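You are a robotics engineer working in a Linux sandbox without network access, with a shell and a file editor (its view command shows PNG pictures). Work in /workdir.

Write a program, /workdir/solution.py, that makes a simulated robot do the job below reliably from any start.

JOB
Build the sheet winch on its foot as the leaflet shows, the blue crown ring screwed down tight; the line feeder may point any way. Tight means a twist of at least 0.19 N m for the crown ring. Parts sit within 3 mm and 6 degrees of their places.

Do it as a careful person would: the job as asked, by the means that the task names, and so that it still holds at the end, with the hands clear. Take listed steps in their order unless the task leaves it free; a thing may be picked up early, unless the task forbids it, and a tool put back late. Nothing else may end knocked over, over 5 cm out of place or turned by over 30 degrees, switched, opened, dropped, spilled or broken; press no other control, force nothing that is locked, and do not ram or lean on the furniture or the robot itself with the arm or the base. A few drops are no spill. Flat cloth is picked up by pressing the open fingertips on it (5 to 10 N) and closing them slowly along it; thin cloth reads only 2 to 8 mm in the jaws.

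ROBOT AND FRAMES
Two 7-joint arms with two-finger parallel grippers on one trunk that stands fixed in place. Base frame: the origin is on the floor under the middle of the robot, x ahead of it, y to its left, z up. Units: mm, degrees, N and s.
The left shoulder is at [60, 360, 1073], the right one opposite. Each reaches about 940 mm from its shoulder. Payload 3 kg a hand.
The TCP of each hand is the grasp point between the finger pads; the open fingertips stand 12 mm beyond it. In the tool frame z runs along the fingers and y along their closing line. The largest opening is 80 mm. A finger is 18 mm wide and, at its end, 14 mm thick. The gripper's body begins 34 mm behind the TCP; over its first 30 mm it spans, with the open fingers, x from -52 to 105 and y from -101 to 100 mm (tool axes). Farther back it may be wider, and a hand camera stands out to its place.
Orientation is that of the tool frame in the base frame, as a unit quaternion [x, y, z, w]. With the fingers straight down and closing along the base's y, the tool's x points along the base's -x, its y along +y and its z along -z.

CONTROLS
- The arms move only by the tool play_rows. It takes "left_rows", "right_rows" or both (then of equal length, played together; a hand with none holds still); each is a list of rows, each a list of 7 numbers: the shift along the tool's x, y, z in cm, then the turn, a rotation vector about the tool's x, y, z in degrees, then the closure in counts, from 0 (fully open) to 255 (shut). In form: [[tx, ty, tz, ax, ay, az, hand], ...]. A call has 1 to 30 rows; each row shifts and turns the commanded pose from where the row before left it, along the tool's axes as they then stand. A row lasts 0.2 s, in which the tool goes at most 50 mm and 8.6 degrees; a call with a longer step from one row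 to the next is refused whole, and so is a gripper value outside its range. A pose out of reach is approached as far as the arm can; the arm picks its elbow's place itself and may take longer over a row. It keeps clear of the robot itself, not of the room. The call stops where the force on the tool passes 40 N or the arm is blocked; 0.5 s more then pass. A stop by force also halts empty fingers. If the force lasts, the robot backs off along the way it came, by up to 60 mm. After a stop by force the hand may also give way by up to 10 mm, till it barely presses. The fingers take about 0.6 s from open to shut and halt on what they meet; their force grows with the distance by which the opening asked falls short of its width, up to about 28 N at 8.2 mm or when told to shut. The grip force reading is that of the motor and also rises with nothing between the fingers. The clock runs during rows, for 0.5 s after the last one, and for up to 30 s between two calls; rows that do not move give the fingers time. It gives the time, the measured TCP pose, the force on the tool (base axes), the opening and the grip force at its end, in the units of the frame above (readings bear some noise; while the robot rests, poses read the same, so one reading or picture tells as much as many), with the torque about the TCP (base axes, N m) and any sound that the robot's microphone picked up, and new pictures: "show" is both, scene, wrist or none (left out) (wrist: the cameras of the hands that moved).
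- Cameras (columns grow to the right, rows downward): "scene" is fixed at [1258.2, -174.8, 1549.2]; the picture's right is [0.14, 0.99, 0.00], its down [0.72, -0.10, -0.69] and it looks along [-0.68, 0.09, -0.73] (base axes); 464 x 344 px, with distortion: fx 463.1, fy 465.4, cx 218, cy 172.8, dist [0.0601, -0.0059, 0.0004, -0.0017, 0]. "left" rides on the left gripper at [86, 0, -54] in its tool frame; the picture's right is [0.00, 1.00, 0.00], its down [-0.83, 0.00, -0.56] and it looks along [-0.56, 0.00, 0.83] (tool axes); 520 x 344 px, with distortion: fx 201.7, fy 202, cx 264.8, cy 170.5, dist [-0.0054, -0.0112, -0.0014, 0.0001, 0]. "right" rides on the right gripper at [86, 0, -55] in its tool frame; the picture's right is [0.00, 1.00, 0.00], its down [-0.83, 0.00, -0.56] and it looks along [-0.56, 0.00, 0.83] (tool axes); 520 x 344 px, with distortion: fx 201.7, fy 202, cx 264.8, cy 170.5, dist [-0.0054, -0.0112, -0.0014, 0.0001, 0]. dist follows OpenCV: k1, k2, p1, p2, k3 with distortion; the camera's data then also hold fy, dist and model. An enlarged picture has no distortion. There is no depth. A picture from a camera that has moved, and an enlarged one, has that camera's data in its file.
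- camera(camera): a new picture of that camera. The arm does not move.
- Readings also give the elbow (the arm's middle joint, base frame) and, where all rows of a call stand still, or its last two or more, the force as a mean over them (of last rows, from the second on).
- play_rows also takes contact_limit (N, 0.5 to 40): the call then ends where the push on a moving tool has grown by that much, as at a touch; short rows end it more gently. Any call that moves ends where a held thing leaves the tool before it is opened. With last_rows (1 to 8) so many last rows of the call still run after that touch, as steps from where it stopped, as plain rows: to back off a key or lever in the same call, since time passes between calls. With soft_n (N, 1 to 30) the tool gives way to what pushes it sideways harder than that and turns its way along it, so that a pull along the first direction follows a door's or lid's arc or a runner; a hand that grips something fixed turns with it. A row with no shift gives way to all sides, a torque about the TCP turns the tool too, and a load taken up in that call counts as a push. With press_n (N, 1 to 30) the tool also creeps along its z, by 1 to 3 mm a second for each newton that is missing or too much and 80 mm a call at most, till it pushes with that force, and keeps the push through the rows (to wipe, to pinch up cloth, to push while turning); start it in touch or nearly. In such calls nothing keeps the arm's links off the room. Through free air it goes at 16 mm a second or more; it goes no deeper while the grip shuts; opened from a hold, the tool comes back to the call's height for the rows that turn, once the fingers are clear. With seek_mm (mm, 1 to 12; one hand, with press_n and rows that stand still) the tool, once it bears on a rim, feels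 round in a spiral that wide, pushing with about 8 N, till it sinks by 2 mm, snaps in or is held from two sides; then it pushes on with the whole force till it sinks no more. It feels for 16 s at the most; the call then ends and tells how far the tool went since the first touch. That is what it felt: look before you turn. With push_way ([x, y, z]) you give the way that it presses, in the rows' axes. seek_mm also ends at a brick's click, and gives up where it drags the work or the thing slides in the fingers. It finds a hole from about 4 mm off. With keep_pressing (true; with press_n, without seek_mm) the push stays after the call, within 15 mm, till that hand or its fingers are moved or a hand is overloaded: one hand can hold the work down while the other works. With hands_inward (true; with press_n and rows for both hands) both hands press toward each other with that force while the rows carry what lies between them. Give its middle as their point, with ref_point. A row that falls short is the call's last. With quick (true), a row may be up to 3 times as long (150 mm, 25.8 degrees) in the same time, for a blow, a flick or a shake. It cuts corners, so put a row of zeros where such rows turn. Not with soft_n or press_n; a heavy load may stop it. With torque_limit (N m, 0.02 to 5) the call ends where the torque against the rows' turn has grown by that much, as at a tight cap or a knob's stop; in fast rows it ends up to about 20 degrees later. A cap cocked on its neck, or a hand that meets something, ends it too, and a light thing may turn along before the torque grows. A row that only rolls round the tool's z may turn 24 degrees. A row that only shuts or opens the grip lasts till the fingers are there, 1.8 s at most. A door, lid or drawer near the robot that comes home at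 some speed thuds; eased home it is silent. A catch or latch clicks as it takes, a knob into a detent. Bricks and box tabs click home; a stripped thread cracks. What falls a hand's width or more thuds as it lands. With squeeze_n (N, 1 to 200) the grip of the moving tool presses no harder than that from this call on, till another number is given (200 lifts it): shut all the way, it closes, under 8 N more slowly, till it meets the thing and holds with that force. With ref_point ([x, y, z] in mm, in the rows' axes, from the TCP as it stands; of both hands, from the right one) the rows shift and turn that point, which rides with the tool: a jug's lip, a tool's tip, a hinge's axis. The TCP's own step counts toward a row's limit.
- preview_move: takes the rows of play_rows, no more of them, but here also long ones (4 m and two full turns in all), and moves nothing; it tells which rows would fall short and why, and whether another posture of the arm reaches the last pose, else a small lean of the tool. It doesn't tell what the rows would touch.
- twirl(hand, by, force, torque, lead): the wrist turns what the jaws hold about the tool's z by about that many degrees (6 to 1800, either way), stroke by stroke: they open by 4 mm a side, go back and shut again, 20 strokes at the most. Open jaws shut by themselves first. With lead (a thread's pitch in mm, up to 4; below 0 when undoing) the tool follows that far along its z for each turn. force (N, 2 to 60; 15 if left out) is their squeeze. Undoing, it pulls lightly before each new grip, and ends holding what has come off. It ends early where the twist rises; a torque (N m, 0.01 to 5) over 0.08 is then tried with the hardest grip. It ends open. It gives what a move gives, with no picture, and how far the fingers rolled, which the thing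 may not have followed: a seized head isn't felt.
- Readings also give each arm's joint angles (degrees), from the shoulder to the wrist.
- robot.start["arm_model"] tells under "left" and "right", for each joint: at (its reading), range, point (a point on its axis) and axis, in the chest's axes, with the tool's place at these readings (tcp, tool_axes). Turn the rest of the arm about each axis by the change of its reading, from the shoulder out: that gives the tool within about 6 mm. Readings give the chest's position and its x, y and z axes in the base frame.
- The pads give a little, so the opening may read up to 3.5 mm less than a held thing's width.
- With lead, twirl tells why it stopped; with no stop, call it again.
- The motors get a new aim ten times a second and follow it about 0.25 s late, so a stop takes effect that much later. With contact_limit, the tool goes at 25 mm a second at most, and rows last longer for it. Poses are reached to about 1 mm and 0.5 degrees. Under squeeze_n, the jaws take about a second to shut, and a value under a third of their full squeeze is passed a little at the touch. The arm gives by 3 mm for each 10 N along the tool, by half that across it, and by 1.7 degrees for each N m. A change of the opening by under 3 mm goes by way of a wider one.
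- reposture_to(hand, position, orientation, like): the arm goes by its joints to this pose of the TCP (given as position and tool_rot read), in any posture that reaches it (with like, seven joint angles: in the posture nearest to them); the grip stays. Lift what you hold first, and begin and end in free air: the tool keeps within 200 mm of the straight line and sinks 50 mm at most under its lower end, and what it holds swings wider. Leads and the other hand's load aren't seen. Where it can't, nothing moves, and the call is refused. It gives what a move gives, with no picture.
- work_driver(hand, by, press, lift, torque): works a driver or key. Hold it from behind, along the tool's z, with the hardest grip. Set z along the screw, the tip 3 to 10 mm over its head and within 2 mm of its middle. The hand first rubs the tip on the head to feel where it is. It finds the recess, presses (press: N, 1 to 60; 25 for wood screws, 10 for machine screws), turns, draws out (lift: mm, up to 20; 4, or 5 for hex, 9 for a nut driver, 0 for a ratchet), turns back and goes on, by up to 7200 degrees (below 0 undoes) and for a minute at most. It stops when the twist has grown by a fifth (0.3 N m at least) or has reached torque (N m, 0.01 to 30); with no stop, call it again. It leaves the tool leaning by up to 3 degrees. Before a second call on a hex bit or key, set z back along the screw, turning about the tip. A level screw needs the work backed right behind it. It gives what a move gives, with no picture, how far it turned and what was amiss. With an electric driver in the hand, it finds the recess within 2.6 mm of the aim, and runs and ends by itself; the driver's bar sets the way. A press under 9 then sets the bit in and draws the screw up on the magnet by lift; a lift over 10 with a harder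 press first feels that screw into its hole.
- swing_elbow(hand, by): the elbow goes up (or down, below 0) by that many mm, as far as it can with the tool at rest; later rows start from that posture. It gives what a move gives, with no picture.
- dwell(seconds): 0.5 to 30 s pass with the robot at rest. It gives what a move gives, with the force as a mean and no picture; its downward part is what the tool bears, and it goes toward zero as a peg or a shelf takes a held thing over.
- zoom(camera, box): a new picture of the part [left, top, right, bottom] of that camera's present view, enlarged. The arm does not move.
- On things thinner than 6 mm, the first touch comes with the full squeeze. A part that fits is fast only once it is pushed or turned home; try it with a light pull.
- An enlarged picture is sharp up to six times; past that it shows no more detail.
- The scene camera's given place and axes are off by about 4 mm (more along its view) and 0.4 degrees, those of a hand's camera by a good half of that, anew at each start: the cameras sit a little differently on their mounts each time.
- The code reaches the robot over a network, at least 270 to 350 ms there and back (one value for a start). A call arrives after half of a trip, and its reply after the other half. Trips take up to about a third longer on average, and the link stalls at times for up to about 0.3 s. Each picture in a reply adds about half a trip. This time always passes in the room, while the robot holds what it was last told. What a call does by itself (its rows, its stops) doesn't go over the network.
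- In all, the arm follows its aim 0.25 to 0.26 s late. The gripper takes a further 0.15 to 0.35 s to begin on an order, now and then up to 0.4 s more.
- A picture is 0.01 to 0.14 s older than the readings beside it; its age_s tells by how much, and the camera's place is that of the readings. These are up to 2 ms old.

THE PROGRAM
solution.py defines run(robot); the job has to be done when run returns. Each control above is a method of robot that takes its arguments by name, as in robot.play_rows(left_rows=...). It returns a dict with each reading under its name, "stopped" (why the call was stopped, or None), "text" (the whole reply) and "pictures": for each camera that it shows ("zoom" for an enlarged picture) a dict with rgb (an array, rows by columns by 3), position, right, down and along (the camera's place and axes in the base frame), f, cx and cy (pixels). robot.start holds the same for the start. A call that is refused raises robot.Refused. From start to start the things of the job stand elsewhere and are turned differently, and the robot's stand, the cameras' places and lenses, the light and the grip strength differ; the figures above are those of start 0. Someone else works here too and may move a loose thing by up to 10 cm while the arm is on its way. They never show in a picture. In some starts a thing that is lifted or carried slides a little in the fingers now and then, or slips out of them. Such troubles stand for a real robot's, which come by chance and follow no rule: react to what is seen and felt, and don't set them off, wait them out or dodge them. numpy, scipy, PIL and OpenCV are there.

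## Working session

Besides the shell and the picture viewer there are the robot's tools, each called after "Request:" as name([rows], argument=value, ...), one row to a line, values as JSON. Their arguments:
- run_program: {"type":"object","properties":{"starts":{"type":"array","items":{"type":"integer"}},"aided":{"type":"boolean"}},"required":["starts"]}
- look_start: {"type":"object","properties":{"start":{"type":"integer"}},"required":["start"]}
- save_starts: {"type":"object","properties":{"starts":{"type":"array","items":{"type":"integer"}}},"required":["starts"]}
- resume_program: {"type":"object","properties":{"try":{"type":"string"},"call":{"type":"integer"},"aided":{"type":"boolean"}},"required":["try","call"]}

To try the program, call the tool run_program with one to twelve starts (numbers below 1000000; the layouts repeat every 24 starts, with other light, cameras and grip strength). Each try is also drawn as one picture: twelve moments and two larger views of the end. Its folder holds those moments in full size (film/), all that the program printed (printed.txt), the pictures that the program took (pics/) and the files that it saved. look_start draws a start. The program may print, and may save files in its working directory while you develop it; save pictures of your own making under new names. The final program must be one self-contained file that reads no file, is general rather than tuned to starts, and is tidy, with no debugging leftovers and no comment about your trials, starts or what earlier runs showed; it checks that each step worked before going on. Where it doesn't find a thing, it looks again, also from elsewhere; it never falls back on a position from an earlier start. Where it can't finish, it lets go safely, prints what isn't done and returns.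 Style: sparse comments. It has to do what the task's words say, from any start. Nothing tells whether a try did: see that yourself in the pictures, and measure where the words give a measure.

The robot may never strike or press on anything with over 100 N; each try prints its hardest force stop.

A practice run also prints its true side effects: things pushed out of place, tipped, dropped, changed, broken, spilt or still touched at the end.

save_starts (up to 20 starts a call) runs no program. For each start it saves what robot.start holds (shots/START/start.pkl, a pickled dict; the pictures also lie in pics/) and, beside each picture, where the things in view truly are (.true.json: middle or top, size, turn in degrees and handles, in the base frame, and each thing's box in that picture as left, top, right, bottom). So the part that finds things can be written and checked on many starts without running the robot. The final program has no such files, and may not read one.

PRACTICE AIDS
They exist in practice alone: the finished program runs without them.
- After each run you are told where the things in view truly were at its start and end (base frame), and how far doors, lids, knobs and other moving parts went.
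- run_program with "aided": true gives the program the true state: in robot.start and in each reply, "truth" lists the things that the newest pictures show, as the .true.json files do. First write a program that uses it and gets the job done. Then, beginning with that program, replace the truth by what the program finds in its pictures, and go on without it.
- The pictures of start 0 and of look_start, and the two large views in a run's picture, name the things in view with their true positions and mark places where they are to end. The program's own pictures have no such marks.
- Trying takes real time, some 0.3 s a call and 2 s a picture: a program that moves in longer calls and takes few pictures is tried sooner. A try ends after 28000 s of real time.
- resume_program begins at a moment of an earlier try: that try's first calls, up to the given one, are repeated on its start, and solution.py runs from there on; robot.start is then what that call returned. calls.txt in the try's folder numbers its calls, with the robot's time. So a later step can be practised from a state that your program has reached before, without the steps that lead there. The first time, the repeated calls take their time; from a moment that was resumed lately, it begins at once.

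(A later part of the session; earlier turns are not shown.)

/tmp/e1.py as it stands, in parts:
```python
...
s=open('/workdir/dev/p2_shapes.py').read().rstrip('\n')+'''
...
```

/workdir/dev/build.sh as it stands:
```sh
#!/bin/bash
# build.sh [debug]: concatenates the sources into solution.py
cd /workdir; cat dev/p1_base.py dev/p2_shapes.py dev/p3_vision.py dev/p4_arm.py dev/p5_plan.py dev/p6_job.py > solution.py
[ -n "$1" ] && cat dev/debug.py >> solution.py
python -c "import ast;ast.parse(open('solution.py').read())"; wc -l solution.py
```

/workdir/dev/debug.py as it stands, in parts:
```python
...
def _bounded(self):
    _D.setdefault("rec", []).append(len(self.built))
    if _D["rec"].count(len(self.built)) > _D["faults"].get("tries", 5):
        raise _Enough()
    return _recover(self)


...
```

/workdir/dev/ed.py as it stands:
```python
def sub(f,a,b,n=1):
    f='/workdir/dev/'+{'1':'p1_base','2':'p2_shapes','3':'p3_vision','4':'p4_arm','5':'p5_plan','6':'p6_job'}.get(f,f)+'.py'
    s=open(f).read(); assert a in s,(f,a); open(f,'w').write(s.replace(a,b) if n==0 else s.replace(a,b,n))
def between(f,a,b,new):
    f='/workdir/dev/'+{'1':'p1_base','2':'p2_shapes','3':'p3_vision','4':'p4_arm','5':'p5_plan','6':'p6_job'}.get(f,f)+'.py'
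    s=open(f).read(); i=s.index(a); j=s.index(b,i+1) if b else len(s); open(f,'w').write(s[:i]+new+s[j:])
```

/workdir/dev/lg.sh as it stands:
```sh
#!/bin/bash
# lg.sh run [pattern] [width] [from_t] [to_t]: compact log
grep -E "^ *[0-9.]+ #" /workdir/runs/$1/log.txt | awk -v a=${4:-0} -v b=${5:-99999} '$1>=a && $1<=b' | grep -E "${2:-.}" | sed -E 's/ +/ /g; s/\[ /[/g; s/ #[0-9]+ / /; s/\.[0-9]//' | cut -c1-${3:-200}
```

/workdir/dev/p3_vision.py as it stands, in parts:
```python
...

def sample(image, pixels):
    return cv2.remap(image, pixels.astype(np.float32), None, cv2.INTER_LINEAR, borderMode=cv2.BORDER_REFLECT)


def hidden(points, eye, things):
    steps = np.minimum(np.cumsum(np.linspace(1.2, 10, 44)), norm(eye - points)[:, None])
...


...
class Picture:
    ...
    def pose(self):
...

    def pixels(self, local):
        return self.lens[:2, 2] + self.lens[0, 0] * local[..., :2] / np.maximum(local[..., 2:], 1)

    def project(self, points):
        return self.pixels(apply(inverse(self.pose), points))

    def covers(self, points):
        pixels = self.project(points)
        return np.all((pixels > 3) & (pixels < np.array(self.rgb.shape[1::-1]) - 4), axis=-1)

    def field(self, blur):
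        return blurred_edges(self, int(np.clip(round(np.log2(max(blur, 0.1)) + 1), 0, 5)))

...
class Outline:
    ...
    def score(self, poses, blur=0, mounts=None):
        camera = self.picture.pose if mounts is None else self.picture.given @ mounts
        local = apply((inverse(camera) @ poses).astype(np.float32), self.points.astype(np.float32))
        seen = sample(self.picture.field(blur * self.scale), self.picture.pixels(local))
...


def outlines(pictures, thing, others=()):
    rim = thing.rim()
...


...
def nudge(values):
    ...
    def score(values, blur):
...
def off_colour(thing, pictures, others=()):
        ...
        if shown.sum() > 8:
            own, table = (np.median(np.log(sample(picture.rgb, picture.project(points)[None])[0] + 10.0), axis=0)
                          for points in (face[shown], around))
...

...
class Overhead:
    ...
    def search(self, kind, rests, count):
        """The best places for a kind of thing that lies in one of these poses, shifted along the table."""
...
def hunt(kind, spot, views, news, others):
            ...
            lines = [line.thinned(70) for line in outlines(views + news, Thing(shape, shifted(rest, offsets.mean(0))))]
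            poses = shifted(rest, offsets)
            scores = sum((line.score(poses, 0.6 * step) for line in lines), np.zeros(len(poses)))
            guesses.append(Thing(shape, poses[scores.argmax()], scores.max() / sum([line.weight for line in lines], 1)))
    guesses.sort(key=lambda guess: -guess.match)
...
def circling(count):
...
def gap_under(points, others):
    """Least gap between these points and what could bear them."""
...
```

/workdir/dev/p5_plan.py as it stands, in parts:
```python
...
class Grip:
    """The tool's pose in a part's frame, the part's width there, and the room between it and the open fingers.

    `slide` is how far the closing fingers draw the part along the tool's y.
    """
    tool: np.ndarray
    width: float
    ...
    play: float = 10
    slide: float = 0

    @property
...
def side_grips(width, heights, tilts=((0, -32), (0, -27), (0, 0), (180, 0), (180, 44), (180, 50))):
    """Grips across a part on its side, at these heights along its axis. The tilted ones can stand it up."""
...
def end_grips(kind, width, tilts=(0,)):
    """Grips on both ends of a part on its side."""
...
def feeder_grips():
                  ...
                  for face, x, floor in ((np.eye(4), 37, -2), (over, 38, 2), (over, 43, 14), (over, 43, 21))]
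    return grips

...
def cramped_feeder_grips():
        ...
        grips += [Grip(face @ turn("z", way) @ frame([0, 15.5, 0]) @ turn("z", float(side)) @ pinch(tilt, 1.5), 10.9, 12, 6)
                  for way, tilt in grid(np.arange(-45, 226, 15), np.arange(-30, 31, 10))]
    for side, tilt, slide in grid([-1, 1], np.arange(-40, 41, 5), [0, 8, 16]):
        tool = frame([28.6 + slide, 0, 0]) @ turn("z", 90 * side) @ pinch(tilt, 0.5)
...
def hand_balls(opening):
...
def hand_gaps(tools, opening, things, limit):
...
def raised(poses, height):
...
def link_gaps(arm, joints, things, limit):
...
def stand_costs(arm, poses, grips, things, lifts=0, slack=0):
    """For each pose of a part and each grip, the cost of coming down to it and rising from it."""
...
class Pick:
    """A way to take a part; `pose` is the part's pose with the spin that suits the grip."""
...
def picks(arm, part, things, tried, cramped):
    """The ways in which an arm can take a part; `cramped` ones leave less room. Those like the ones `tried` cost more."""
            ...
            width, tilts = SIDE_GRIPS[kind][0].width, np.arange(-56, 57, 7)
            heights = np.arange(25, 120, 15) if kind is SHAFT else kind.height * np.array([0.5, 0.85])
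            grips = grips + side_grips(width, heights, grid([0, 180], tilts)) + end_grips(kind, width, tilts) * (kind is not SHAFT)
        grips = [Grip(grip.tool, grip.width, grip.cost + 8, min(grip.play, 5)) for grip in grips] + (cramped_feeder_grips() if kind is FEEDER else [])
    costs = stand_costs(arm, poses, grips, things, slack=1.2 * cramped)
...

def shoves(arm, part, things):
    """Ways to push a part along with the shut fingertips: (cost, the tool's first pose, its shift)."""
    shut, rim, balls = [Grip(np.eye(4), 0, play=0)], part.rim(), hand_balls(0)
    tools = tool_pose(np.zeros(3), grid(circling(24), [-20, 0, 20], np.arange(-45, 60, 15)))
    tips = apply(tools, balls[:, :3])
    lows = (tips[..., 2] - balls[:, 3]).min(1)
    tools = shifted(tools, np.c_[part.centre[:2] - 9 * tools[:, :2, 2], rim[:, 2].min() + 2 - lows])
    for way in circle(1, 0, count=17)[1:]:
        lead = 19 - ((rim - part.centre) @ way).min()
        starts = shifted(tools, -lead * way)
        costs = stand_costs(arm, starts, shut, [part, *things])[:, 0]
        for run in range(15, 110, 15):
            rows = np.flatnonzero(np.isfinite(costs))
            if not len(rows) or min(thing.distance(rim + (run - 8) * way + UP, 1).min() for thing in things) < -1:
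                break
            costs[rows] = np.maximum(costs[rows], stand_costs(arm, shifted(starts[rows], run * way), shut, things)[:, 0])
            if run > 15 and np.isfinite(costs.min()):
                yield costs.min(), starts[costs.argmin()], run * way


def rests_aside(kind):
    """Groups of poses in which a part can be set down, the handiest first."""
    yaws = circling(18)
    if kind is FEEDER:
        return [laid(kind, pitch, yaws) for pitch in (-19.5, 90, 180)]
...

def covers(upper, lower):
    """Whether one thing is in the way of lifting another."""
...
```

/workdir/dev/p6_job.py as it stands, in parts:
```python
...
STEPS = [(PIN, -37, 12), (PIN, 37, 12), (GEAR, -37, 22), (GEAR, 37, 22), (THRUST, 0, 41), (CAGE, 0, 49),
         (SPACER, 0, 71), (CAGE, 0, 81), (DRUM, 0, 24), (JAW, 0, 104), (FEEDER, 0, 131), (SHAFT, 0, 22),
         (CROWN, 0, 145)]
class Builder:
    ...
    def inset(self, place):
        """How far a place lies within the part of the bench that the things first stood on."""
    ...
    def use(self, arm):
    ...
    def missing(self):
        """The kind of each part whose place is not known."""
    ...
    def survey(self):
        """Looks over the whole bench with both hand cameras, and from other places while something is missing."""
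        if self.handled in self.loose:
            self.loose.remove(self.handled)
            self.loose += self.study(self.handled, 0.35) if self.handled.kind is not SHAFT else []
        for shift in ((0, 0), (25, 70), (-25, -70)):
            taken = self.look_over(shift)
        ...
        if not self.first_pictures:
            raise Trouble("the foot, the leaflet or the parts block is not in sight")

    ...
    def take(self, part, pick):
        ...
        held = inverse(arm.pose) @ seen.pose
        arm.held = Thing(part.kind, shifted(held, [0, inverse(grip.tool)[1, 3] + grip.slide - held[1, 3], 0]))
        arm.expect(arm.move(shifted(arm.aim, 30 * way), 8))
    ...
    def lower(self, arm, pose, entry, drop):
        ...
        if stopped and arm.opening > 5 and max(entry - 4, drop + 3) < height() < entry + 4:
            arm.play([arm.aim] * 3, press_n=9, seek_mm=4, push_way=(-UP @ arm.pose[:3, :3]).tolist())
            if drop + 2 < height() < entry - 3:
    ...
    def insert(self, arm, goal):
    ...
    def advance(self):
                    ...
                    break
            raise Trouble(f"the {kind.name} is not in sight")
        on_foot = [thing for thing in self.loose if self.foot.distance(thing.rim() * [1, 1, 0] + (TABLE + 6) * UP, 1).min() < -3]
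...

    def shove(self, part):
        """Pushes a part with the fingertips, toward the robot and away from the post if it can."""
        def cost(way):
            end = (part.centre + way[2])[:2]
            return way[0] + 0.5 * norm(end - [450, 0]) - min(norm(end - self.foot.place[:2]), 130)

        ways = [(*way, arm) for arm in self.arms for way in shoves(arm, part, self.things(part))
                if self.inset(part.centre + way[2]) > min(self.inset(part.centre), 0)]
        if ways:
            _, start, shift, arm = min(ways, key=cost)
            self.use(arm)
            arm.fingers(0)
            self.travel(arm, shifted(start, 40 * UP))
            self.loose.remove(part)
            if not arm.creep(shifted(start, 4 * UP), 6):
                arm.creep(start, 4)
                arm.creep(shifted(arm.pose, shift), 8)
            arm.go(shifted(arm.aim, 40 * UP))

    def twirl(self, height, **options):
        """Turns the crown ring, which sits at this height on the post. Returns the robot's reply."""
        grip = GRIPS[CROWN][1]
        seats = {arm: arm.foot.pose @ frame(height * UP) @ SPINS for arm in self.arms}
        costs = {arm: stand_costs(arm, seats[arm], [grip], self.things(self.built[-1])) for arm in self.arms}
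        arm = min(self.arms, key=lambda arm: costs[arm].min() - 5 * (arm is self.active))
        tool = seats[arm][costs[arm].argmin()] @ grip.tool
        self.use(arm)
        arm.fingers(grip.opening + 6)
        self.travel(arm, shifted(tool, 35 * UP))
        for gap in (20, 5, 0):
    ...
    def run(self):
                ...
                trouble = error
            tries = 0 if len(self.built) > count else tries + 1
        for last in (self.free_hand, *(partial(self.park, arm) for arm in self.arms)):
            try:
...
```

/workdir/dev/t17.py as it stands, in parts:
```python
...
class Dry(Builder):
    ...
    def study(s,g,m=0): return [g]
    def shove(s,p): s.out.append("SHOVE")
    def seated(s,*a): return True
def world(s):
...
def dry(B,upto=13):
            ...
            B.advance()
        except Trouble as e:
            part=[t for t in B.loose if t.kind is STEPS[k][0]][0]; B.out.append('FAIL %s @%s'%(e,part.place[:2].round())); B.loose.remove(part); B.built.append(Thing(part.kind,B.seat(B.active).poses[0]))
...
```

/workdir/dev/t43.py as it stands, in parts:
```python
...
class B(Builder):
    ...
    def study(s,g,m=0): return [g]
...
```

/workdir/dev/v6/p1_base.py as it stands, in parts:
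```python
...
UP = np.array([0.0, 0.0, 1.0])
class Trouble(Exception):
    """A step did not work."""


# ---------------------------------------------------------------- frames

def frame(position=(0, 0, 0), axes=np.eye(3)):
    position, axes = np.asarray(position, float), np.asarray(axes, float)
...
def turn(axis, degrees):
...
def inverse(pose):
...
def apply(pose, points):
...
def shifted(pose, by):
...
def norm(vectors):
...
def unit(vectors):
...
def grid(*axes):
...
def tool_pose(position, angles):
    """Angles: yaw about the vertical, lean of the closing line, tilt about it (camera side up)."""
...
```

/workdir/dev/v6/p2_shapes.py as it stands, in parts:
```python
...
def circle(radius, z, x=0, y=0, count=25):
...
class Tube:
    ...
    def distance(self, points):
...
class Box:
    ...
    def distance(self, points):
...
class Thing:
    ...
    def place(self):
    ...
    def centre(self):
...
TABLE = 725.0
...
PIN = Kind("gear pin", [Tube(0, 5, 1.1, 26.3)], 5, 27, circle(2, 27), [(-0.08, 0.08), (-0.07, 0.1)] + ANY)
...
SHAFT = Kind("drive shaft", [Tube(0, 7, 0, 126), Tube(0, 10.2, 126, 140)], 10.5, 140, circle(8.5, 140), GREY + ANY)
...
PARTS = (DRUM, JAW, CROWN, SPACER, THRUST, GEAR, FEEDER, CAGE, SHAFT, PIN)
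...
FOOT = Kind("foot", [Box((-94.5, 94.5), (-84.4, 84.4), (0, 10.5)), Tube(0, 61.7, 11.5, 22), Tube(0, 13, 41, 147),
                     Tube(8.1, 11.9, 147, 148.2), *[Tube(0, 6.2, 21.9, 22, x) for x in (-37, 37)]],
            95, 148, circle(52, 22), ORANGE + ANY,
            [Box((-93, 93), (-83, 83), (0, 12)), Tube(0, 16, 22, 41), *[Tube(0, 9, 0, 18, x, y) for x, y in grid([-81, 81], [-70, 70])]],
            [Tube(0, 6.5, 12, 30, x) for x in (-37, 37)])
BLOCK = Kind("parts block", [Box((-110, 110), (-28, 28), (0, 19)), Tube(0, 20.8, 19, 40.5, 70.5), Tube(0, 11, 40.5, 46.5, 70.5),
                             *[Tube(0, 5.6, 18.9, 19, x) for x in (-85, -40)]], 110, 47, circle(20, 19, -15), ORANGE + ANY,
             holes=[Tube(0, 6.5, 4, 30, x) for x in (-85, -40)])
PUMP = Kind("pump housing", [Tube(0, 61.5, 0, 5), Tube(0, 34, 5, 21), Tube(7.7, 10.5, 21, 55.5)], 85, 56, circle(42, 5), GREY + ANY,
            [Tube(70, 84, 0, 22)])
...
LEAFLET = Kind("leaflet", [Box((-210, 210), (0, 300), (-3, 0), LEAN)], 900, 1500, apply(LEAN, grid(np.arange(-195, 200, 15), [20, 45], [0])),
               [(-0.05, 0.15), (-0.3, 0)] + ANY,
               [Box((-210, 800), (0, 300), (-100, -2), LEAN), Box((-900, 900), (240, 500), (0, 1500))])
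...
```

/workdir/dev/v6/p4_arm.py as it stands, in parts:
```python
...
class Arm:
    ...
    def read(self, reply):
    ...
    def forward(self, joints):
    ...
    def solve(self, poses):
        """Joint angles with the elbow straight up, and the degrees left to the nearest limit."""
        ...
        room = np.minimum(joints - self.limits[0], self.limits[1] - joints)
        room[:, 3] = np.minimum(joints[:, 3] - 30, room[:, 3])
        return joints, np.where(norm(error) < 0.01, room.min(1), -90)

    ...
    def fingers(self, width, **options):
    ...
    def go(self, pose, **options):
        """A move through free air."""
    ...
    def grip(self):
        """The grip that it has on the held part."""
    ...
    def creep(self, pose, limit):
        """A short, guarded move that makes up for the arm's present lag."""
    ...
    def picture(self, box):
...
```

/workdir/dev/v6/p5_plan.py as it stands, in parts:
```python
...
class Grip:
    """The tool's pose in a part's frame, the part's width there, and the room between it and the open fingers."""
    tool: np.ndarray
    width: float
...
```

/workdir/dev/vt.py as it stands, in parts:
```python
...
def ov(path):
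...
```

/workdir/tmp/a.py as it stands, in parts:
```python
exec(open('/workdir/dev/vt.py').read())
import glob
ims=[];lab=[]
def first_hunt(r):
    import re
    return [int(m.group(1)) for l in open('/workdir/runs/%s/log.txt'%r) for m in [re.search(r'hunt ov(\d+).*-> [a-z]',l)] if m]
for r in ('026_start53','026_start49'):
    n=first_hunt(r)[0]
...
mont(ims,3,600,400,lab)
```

View /workdir/tmp/m.png

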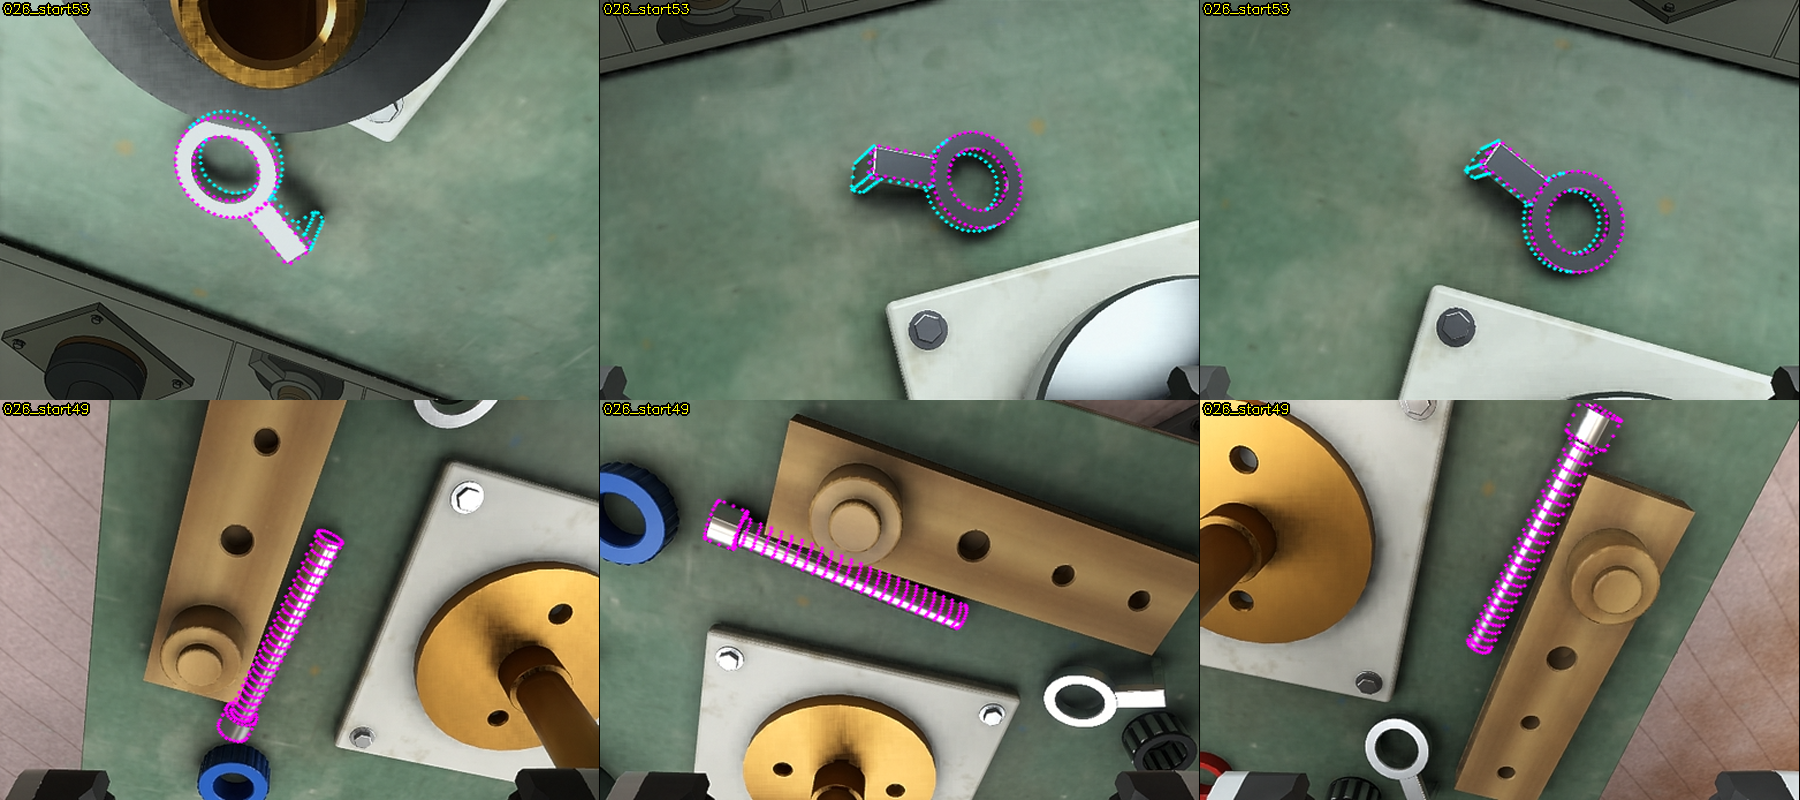

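```bash
cd /workdir; cat > tmp/e.py <<'EOF'
exec(open('/workdir/dev/ed.py').read())
# memory and speed
sub('3','''            poses = shifted(rest, offsets)
            scores = sum((line.score(poses, 0.6 * step) for line in lines), np.zeros(len(poses)))
            guesses.append(Thing(shape, poses[scores.argmax()], scores.max()''','''            poses = shifted(rest, offsets)
            scores = sum((line.score(poses, 0.6 * step) for line in lines), np.zeros(len(poses)))
            guesses.append(Thing(shape, poses[scores.argmax()].copy(), scores.max()''')
between('3','        local = apply((inverse(camera) @ poses)','def outlines','''        rows = (self.picture.lens @ inverse(camera)[..., :3, :] @ poses).astype(np.float32)
        x, y, depth = np.moveaxis(rows, 1, 0) @ np.c_[self.points, np.ones(len(self.points))].T.astype(np.float32)
        depth = np.maximum(depth, 1)
        seen = sample(self.picture.field(blur * self.scale), x / depth, y / depth)
        return seen.reshape(len(seen), -1) @ self.pattern.ravel()


''')
between('3','def sample(','def hidden','''def sample(image, columns, rows):
    return cv2.remap(image, columns, rows, cv2.INTER_LINEAR, borderMode=cv2.BORDER_REFLECT)


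''')
between('3','    def pixels(self','    def covers','''    def project(self, points):
        local = apply(inverse(self.pose), points)
        return self.lens[:2, 2] + self.lens[0, 0] * local[..., :2] / np.maximum(local[..., 2:], 1)

''')
sub('3','''np.log(sample(picture.rgb, picture.project(points)[None])[0] + 10.0)''','''np.log(picture.colours(points) + 10.0)''')
sub('3','''    def field(self, blur):''','''    def colours(self, points):
        return sample(self.rgb, *self.project(points).T[:, None].astype(np.float32))[0]

    def field(self, blur):''')
# drop the bore-to-leg grip
sub('5','''open fingers.

    `slide` is how far the closing fingers draw the part along the tool's y.
    """
''','''open fingers."""
''')
sub('5','''    slide: float = 0
''','')
between('5','    for side, tilt, slide in grid','    return grips','')
sub('6',' + grip.slide','')
sub('5','grid(np.arange(-45, 226, 15), np.arange(-30, 31, 10))','grid(np.arange(-50, 231, 10), np.arange(-35, 36, 5))')
# shaft head grip
sub('5','''            heights = np.arange(25, 120, 15) if kind is SHAFT else kind.height * np.array([0.5, 0.85])
            grips = grips + side_grips(width, heights, grid([0, 180], tilts)) + end_grips(kind, width, tilts) * (kind is not SHAFT)
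''','''            heights = np.arange(10, 120, 15) if kind is SHAFT else kind.height * np.array([0.5, 0.85])
            ends = side_grips(21, [133], grid([0, 180], tilts)) if kind is SHAFT else end_grips(kind, width, tilts)
            grips = grips + side_grips(width, heights, grid([0, 180], tilts)) + ends
''')
between('5','def shoves(','def rests_aside','''def shoves(arm, part, things):
    """Ways to push a part along with the shut fingertips: (pick for the first pose, the tool's shift, the part's)."""
    shut, rim = Grip(np.eye(4), 0, play=0), part.rim()
    tools = tool_pose(np.zeros(3), grid(circling(24), [-15, 0, 15], np.arange(-45, 60, 15)))
    tips = hand_balls(0)[hand_balls(0)[:, 2] > 0]
    centres = apply(tools, tips[:, :3])
    lows = (centres[..., 2] - tips[:, 3]).min(1)
    tools = shifted(tools, np.c_[part.centre[:2] - centres[..., :2].mean(1), rim[:, 2].min() + 2 - lows])
    ways = circle(1, 0, count=17)[1:] @ turn("z", np.degrees(np.arctan2(*part.pose[1::-1, 2])))[:3, :3].T
    for way in ways:
        leads = np.arange(100, 0, -2)
        line = np.r_[part.centre[:2], rim[:, 2].min() + 9] - np.outer(leads, way)
        starts = shifted(tools, -(8 + leads[np.argmax(part.distance(line, 20) < 12)]) * way)
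        costs = stand_costs(arm, starts, [shut], [part, *things])[:, 0]
        for run in range(10, 130, 15):
            rows = np.flatnonzero(np.isfinite(costs))
            if not len(rows) or min(thing.distance(rim + (run - 9) * way + UP, 1).min() for thing in things) < -1.5:
                break
            costs[rows] = np.maximum(costs[rows], stand_costs(arm, shifted(starts[rows], run * way), [shut], things)[:, 0])
            if run > 10 and np.isfinite(costs.min()):
                yield Pick(arm, shut, starts[costs.argmin()], costs.min()), run * way, (run - 9) * way


''')
between('6','    def shove(self','    def twirl','''    def shove(self, part):
        """Pushes a part with the fingertips: to where it can be taken, or else toward the robot and away from the post."""
        def cost(way):
            end = (part.centre + way[2])[:2]
            repeats = sum(norm((way[0].tool - earlier.tool)[:3, 3]) < 12 for earlier in self.tried)
            return way[0].cost + 60 * repeats + 0.5 * norm(end - [450, 0]) - min(norm(end - self.foot.place[:2]), 170)

        def frees(way):
            moved = Thing(part.kind, shifted(part.pose, way[2]))
            return any(picks(arm, moved, things, [], False) for arm in self.arms)

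        things = self.things(part)
        ways = sorted((way for arm in self.arms for way in shoves(arm, part, things)
                       if self.inset(part.centre + way[2]) > min(self.inset(part.centre), 0)), key=cost)
        if not ways:
            return
        pick, shift, _ = next(filter(frees, ways[:20]), ways[0])
        arm = pick.arm
        self.tried.append(pick)
        self.use(arm)
        arm.fingers(0)
        self.travel(arm, shifted(pick.tool, 40 * UP))
        self.loose.remove(part)
        if not arm.creep(shifted(pick.tool, 4 * UP), 6):
            arm.creep(pick.tool, 4)
            arm.creep(shifted(arm.pose, shift), 8)
        arm.go(shifted(arm.aim, 40 * UP))

''')
sub('6','press_n=9, seek_mm=4','press_n=5 if drop else 9, seek_mm=4')
# dry run: simulated shove
sub('t17','''    def shove(s,p): s.out.append("SHOVE")
''','''    def use(s,arm): s.active=arm
    def travel(s,*a): pass
    def shove(s,p):
        log=[]
        for a in s.arms:
            a.fingers=a.go=lambda *x: None; a.creep=lambda pose,l,a=a: (log.append(pose),setattr(a,'pose',pose))[0]
        Builder.shove(s,p)
        if not log: s.out.append('NOSHOVE'); return
        d=(log[2]-log[1])[:3,3]; d=d-9*unit(d); q=Thing(p.kind,shifted(p.pose,d))
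        while gap_under(shifted(q.pose,-.5*UP)[:3,3]+(q.rim()-q.place),s.things())>-.2: q=Thing(p.kind,shifted(q.pose,-.5*UP))
        s.loose.append(q); s.out.append('SHOVE %s'%d[:2].round()); raise Again()
class Again(Exception): pass
class Dry(Dry):
''')
sub('t17','''        except Trouble as e:''','''        except Again: pass
        except Trouble as e:''')
sub('t17','if n>5:','if n>7:')
EOF
python tmp/e.py; python tmp/a.py 2>&1 | cut -c1-150 | grep -v '^$' | head -16; cat > tmp/b.py <<'EOF'
import sys; __name__='x'
exec(open('/workdir/dev/t17.py').read())
def from_ov(s,path,step,built):
    B=world(s); d=ov(path); kind=d['thing'].kind
    B.around=[t for t in d['things'] if t.kind in (LEAFLET,BLOCK,PUMP)]; B.foot=[t for t in d['things'] if t.kind is FOOT][0]
    for a in B.arms: a.foot=B.foot
    parts=[t for t in d['things'] if t.kind in PARTS]; B.built=[t for t in parts if norm((t.place-B.foot.place)[:2])<45]; B.loose=[t for t in parts if t not in B.built]+[d['thing']]
    return B,d['thing']
rng=np.random.default_rng(0)
if sys.argv[1]=='15':
  for k in range(8):
    B,f=from_ov(15,'/workdir/runs/025_start39/ov002.pkl',0,0); f.pose=f.pose@nudge(rng.normal(size=6)*[1,1,.3,1,1,2]*(k>0)); t0=time.time(); B.loose+=[t for t in world(15).loose if t.kind is PIN and not any(x.kind is PIN for x in B.loose)]
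    dry(B,1); print(B.out,round(time.time()-t0),flush=True)
else:
    B,f=from_ov(5,'/workdir/runs/026_start53/ov061.pkl',0,0); t0=time.time(); dry(B,11); print(B.out,round(time.time()-t0),flush=True)
    STEPS.insert(0,STEPS.pop(11)); B,f=from_ov(1,'/workdir/runs/026_start49/ov009.pkl',0,0); t0=time.time(); dry(B,1); print(B.out,round(time.time()-t0),flush=True)
EOF
python tmp/b.py 15 & python tmp/b.py x; wait
```

```text
loaded 123 now 123 t1
8
hunt 165 now 166 t52
[[  0.03   0.16   0.99 569.08]
 [ -0.     0.99  -0.16 -76.16]
 [ -1.     0.     0.03 731.88]
 [  0.     0.     0.     1.  ]] 0.7095013378123409 CacheInfo(hits=7622, misses=39, maxsize=40, currsize=39)
         15018759 function calls (14989524 primitive calls) in 26.146 seconds
   Ordered by: internal time
   List reduced from 267 to 8 due to restriction <8>
   ncalls  tottime  percall  cumtime  percall filename:lineno(function)
     7669    9.025    0.001    9.025    0.001 {remap}
     7633    3.312    0.000   13.075    0.002 p3_vision:123(score)
    16208    1.396    0.000    2.909    0.000 p2_shapes:151(distance)
     7009    0.869    0.000    4.232    0.001 p3_vision:33(hidden)
['fee l22 t-28!>1 ASIDE t19 [709. 228.]', 'pin r1 t10>14'] 20
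['fee l21 t-29!>1 ASIDE t19 [709. 228.]', 'pin r1 t10>14'] 34
['fee l22 t-28!>1 ASIDE t19 [709. 228.]', 'pin r1 t10>14'] 19
['SHOVE [  0. -16.]', 'NOSHOVE', 'FAIL no grip suits the line feeder @[874.  20.]'] 81
['fee l22 t-27!>1 ASIDE t19 [709. 228.]', 'pin r1 t10>14'] 10
['fee l21 t-29!>1 ASIDE t19 [709. 228.]', 'pin r1 t10>14'] 6
['fee l22 t-28!>1 ASIDE t19 [709. 228.]', 'pin r1 t10>14'] 5
['fee l21 t-27!>1 ASIDE t19 [709. 228.]', 'pin r1 t10>14'] 6
['fee l20 t-30!>1 ASIDE t19 [709. 228.]', 'pin r1 t10>14'] 6Traceback (most recent call last):
  File "/workdir/tmp/b.py", line 16, in <module>
    STEPS.insert(0,STEPS.pop(11)); B,f=from_ov(1,'/workdir/runs/026_start49/ov009.pkl',0,0); t0=time.time(); dry(B,1); print(B.out,round(time.time()-t0),flush=True)
                                       ~~~~~~~^^^^^^^^^^^^^^^^^^^^^^^^^^^^^^^^^^^^^^^^^^^^^
  File "/workdir/tmp/b.py", line 4, in from_ov
    B=world(s); d=ov(path); kind=d['thing'].kind
  File "<string>", line 35, in world
  File "/workdir/dev/data.py", line 5, in load
    def load(s): return pickle.load(open(logs()[s],'rb'))
                                         ~~~~~~^^^
KeyError: 1
```

```bash
cd /workdir; cat > tmp/c.py <<'EOF'
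import sys; __name__='x'
src=open('/workdir/tmp/b.py').read(); exec(src[:src.index('rng=')])
B,f=from_ov(5,'/workdir/runs/026_start53/ov061.pkl',0,0); things=B.things(f); print([(t.kind.name,t.place.round().tolist()) for t in things])
A=grid(circling(36),[-30,-15,0,15,30],np.arange(-60,61,10))
for P in ([874,0,738],[874,-20,738],[874,36,745],[905,30,738],[850,10,738],[890,95,738]):
  for arm in B.arms:
    T=tool_pose(np.array(P,float),A); j,room=arm.solve(T); j2,room2=arm.solve(raised(T,990)); hg=hand_gaps(T,0,things,12); lg=link_gaps(arm,j,things,40)
    b=hand_balls(0); low=(apply(T,b[:,:3])[...,2]-b[:,3]).min(1)-TABLE
    ok=(room>3)&(room2>3)&(low>-2); print(P,arm.side,'reach',ok.sum(),'hand',(ok&(hg>1)).sum(),'links',(ok&(hg>1)&(lg>10)).sum(), 'best',A[np.where(ok,np.minimum(hg,lg-10),-99).argmax()],np.where(ok,np.minimum(hg,lg-10),-99).max().round(1))
for arm in B.arms: print([(s.round()[:2].tolist(),round(p.cost)) for p,s,_ in shoves(arm,f,things)])
EOF
python tmp/c.py
```

```text
[('foot', [748.0, -10.0, 725.0]), ('leaflet', [965.0, 45.0, 725.0]), ('parts block', [572.0, -58.0, 725.0]), ('pump housing', [708.0, -386.0, 725.0]), ('drive shaft', [571.0, -67.0, 729.0]), ('crown ring', [528.0, -250.0, 725.0]), ('gear pin', [748.0, -47.0, 737.0]), ('gear pin', [750.0, 26.0, 737.0]), ('gear', [748.0, -47.0, 747.0]), ('gear', [750.0, 26.0, 747.0]), ('thrust ring', [750.0, -11.0, 766.0]), ('roller cage', [750.0, -11.0, 774.0]), ('bearing spacer', [750.0, -11.0, 796.0]), ('roller cage', [750.0, -11.0, 806.0]), ('drum', [748.0, -10.0, 749.0]), ('tailing jaw', [748.0, -10.0, 829.0])]
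[874, 0, 738] right reach 0 hand 0 links 0 best [  0. -30. -60.] -99.0
[874, 0, 738] left reach 0 hand 0 links 0 best [  0. -30. -60.] -99.0
[874, -20, 738] right reach 0 hand 0 links 0 best [  0. -30. -60.] -99.0
[874, -20, 738] left reach 0 hand 0 links 0 best [  0. -30. -60.] -99.0
[874, 36, 745] right reach 0 hand 0 links 0 best [  0. -30. -60.] -99.0
[874, 36, 745] left reach 22 hand 0 links 0 best [160. -15.  40.] -21.1
[905, 30, 738] right reach 0 hand 0 links 0 best [  0. -30. -60.] -99.0
[905, 30, 738] left reach 0 hand 0 links 0 best [  0. -30. -60.] -99.0
[850, 10, 738] right reach 6 hand 0 links 0 best [210.   0.  40.] -34.9
[850, 10, 738] left reach 15 hand 0 links 0 best [150.   0.  40.] -23.2
[890, 95, 738] right reach 0 hand 0 links 0 best [  0. -30. -60.] -99.0
[890, 95, 738] left reach 7 hand 1 links 1 best [160.   0.  40.] 3.3
[]
[([0.0, -25.0], 11), ([1.0, -40.0], 32), ([-9.0, -23.0], 19), ([-15.0, -37.0], 19)]
```

```bash
cd /workdir; cat > tmp/e.py <<'EOF'
exec(open('/workdir/dev/ed.py').read())
sub('4','''        room[:, 3] = np.minimum(joints[:, 3] - 30, room[:, 3])
''','''        # A nearly straight elbow counts as a limit, though a soft one.
        room[:, 3] = np.minimum(np.maximum(joints[:, 3] - 30, joints[:, 3] / 10 - 0.3), room[:, 3])
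''')
sub('5','''[shut], [part, *things])[:, 0]''','''[shut], [part, *things], slack=1.2)[:, 0]''')
sub('5','''            costs[rows] = np.maximum(costs[rows], stand_costs(arm, shifted(starts[rows], run * way), [shut], things)[:, 0])
''','''            onward = stand_costs(arm, shifted(starts[rows], run * way), [shut], things, slack=1.2)[:, 0]
            costs[rows] = np.maximum(costs[rows], onward)
''')
sub('5','grid(circling(24), [-15, 0, 15], np.arange(-45, 60, 15))','grid(circling(24), [-15, 0, 15], np.arange(-50, 51, 12.5))')
EOF
python tmp/e.py; cat >> tmp/c.py <<'EOF'
a=B.arms[1]; print(a.limits)
for e in (0,10,20,30,40): print(e,norm(a.forward(np.array([[0,60,0,e,0,60,0.]]))[1][0,5]-a.forward(np.array([[0,60,0,e,0,60,0.]]))[1][0,1]))
B.out=[]; dry(B,11); print(B.out)
EOF
python tmp/c.py | tail -12; cat runs/02[346]_*/joints.txt | python -c "
import sys,re,numpy as np
E=[float(re.findall(r'\[(.*?)\]',l)[2].split()[3]) for l in sys.stdin if len(re.findall(r'\[(.*?)\]',l))>3]; print(np.percentile(E,[0,.1,1,5,50]))"
```

```text
[890, 95, 738] right reach 0 hand 0 links 0 best [  0. -30. -60.] -99.0
[890, 95, 738] left reach 7 hand 1 links 1 best [160.   0.  40.] 3.3
[]
[([0.0, -25.0], 13), ([1.0, -40.0], 15), ([1.0, -55.0], 26), ([10.0, -23.0], 23), ([18.0, -17.0], 22), ([-9.0, -23.0], 17), ([-15.0, -37.0], 19), ([-20.0, -51.0], 23)]
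[[-164.  -99. -164.    6. -164.  -33. -209.]
 [ 164.   99.  164.  174.  164.  179.  119.]]
0 699.9706959619914
10 711.7147409055277
20 718.0901523634124
30 719.0471412302478
40 714.5782377470742
['SHOVE [  0. -16.]', 'SHOVE [  0. -16.]', 'NOSHOVE', 'FAIL no grip suits the line feeder @[874.   4.]']
[ 22.    33.29  50.    57.   103.  ]
```

```bash
cd /workdir; cp dev/v6/p4_arm.py dev/p4_arm.py; cat > tmp/a.py <<'EOF'
import glob,re,collections
rows=[]
for f in sorted(glob.glob('/workdir/runs/02[0-6]_*/log.txt')):
    L=open(f).read().split('\n')
    for i,l in enumerate(L):
        m=re.search(r'> take (drum)@\[(.*?)\].*pick\((\w+) w(\d+).*?\]\[(.*?)\]',l)
        if m:
            out='ok'; op=None
            for k in L[i+1:i+40]:
                if 'fingers 0 ->' in k and op is None: op=re.search(r'-> ([\d.]+)',k).group(1); t0=float(k.split()[0])
                if 'FAULT' in k: out='fault'; break
                if '!!' in k: out='SLIP+%.0f'%(float(k.split()[0])-t0) if 'left the tool' in k else k[20:70]; break
                if '< insert' in k: break
                if '< look_in_hand' in k: out+=' '+k.split()[-2]
            rows.append((round(float(m.group(5).split()[2])),f.split('/')[3],op,out))
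for r in sorted(rows): print(*r,end=' | ')
EOF
python tmp/a.py; echo; cat dev/t40.py | head -30; bash dev/lg.sh 026_start42 "." 200 660 674 | tail -7
```

```text
0 021_start6 55.5 ke_way Trouble('no grip suits the gear pin') truth | 0 023_start12 56.6 ok 1.82 | 50 021_start15 56.6 ok 0.76 | 50 021_start2 55.7 ok 0.65 | 50 021_start9 56.6 ok 0.44 | 50 022_start11 56.6 ok 5.72 0.08 | 50 022_start15 55.8 ok 0.52 | 50 022_start5 55.9 over Trouble('the left arm fell short') truth: dru | 50 022_start5 56.2 ok 0.68 2.71 3.44 | 50 022_start5 56.3 over Trouble('the left arm fell short') truth: fee | 50 022_start5 56.6 ok 0.52 2.33 2.86 | 50 022_start5 56.6 ok 0.69 3.23 3.09 | 50 022_start5 56.8 ok 0.60 1.14 2.51 | 50 024_start24 56.6 ok 0.76 | 50 024_start27 56.2 ok 0.89 | 50 024_start28 56.6 ok 1.21 | 50 024_start29 56.6 ok 0.72 | 50 024_start30 56.1 ok 0.40 | 50 024_start31 55.6 ok 0.53 | 50 024_start32 55.8 ok 0.33 | 50 024_start33 56.2 ok 0.62 | 50 024_start34 56.5 ok 0.34 | 50 024_start35 56.4 ok 0.31 | 50 025_start50 55.9 ok 6.49 0.02 | 50 025_start55 56.0 ok 0.76 | 50 025_start55 56.1 fault | 50 025_start58 56.2 ok 0.63 | 50 026_start39 55.7 ok 0.75 | 50 026_start42 56.5 SLIP+2 | 50 026_start42 56.5 SLIP+2 | 50 026_start42 56.6 ok 0.70 | 50 026_start50 56.0 ok 0.49 | 50 026_start53 57.0 ok 0.47 | 50 026_start55 56.3 fault | 50 026_start55 56.7 ok 0.74 | 50 026_start58 56.1 ok 0.30 | 
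import re,glob,sys
n=0;takes=0
for f in sorted(glob.glob('/workdir/runs/%s*_start*/log.txt'%(sys.argv[1] if len(sys.argv)>1 else '02'))):
    L=open(f).read().split('\n'); n+=1; kind=None;k=0
    for i,l in enumerate(L):
        m=re.search(r'^ *([\d.]+) .*> take (.*?)@\[(.*?)\].*pick\((.*)\)',l)
        if m: kind=m.group(2); at=m.group(3); pk=m.group(4); takes+=1;k+=1
        m=re.search(r'^ *([\d.]+) .*fingers 0 -> ([\d.]+)',l)
        if m: t0=float(m.group(1))
        m=re.search(r'^ *([\d.]+) .*· (\w+) .*? p \[(.*?)\].*STOP.*held thing left',l)
        if m:
            nxt=[x for x in L[i:] if re.search(r'hunt ov.*%s.*-> [a-z]'%kind,x)][:1]
            print(f.split('/')[3],'take',k,kind,'from',at,re.findall(r'\[.*?\]',pk)[1],'dt %.0f'%(float(m.group(1))-t0),m.group(2),m.group(3),'=>',re.search(r'-> (.*?) m',nxt[0]).group(1)[-40:] if nxt else None)
print(n,'runs',takes,'takes')
 666 creep to [828.1 -227.4 800.6] err [-0. -0.7 0.3] [0.1 0. -0.2] lag [-0. -0.4 0.2] F [-0.1 -0.4 -0.1]
 668 creep to [828.1 -227.4 795.6] err [-0.5 0.5 -1. ] [0.1 0. -0.2] lag [-0.5 0.1 -0.8] F [0.8 -0.6 0. ]
 670 fingers 0 -> 56.5 [828.3 -227.5 794.9][-96. 0. 50.] F [-0.1 -0.2 0.1]
 672 · play_ r {} p [826.9, -227.1, 825.4] F [-0.1, 0.3, 0.5] o 0.1 STOP stopped in row 4 (right hand): the held stops so far: 1, the hardest at 40 N | stopped in row 4 (right hand): the held thing le
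 672 !! take Trouble('the right arm stopped: stopped in row 4 (right hand): the held thing left the tool; the commanded pose is now the measured one') truth: feed[601, 198, 730] t20
 672 > recover 
 672 > free_hand 
```

```bash
cd /workdir; cat > tmp/e.py <<'EOF'
exec(open('/workdir/dev/ed.py').read())
between('6','        if self.handled in self.loose:','        for shift in','''        self.loose = [thing for thing in self.loose if thing is not self.handled]
        if self.handled and self.handled.kind in set(self.missing()) - {SHAFT}:
            self.loose += self.study(self.handled, 0.35)
''')
sub('6','''            tries = 0 if len(self.built) > count else tries + 1
''','''            tries = 0 if len(self.built) > count else tries + (4 if isinstance(trouble, Lost) else 1)
''')
sub('6','''            raise Trouble(f"the {kind.name} is not in sight")''','''            raise Lost(f"the {kind.name} is not in sight")''')
sub('6','''            raise Trouble("the foot, the leaflet or the parts block is not in sight")''','''            raise Lost("the foot, the leaflet or the parts block is not in sight")''')
sub('1','''    """A step did not work."""
''','''    """A step did not work."""


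class Lost(Trouble):
    """A thing cannot be found."""
''')
sub('debug','''get("tries", 5)''','''get("tries", 6)''')
EOF
python tmp/e.py; echo '{}' > dev/fault.json; bash dev/build.sh debug; timeout 300 python dev/t17.py 2 15 | cut -c1-400; timeout 200 python dev/t43.py 024_start32 | tail -2 | cut -c1-300
```

```text
1988 solution.py
2 pin r4 t20>11|pin r8 t10>14|gea r2 t20>12|gea l3 t20>11|rin r1 t10>10 d65|cag r1 t10>10 d53|spa r1 t10>9 d35|cag r1 t10>9 d21|dru l10 t50>2|jaw r5 t20>1|fee l3 t-19>7|sha r1 t10>7|rin r3 t-15>1 14s
15 fee l21 t-30!>1 ASIDE t19 [660. 169.]|pin r1 t10>14|pin r4 t20>11|gea r2 t10>14|gea l2 t10>15|rin l2 t10>11 d65|cag l1 t10>11 d53|spa l5 t25>10 d33|cag l2 t10>10 d21|dru r10 t50>3|jaw r2 t-0>1|fee l3 t10>6|sha r1 t10>8|rin r1 t-0>1 15s
survey 228 now 200 shared 49 t8
[('flet', 609, 271, 0.66), ('lock', 640, -122, 0.5), ('sing', 985, 11, 0.43), ('haft', 651, -122, 0.47), ('drum', 812, 149, 0.51), (' jaw', 856, -11, 0.46), ('ring', 830, -124, 0.6), ('acer', 459, 193, 0.69), ('ring', 601, 185, 0.71), ('gear', 423, 105, 0.64), ('gear', 457, -106, 0.46), ('eder', 780
```

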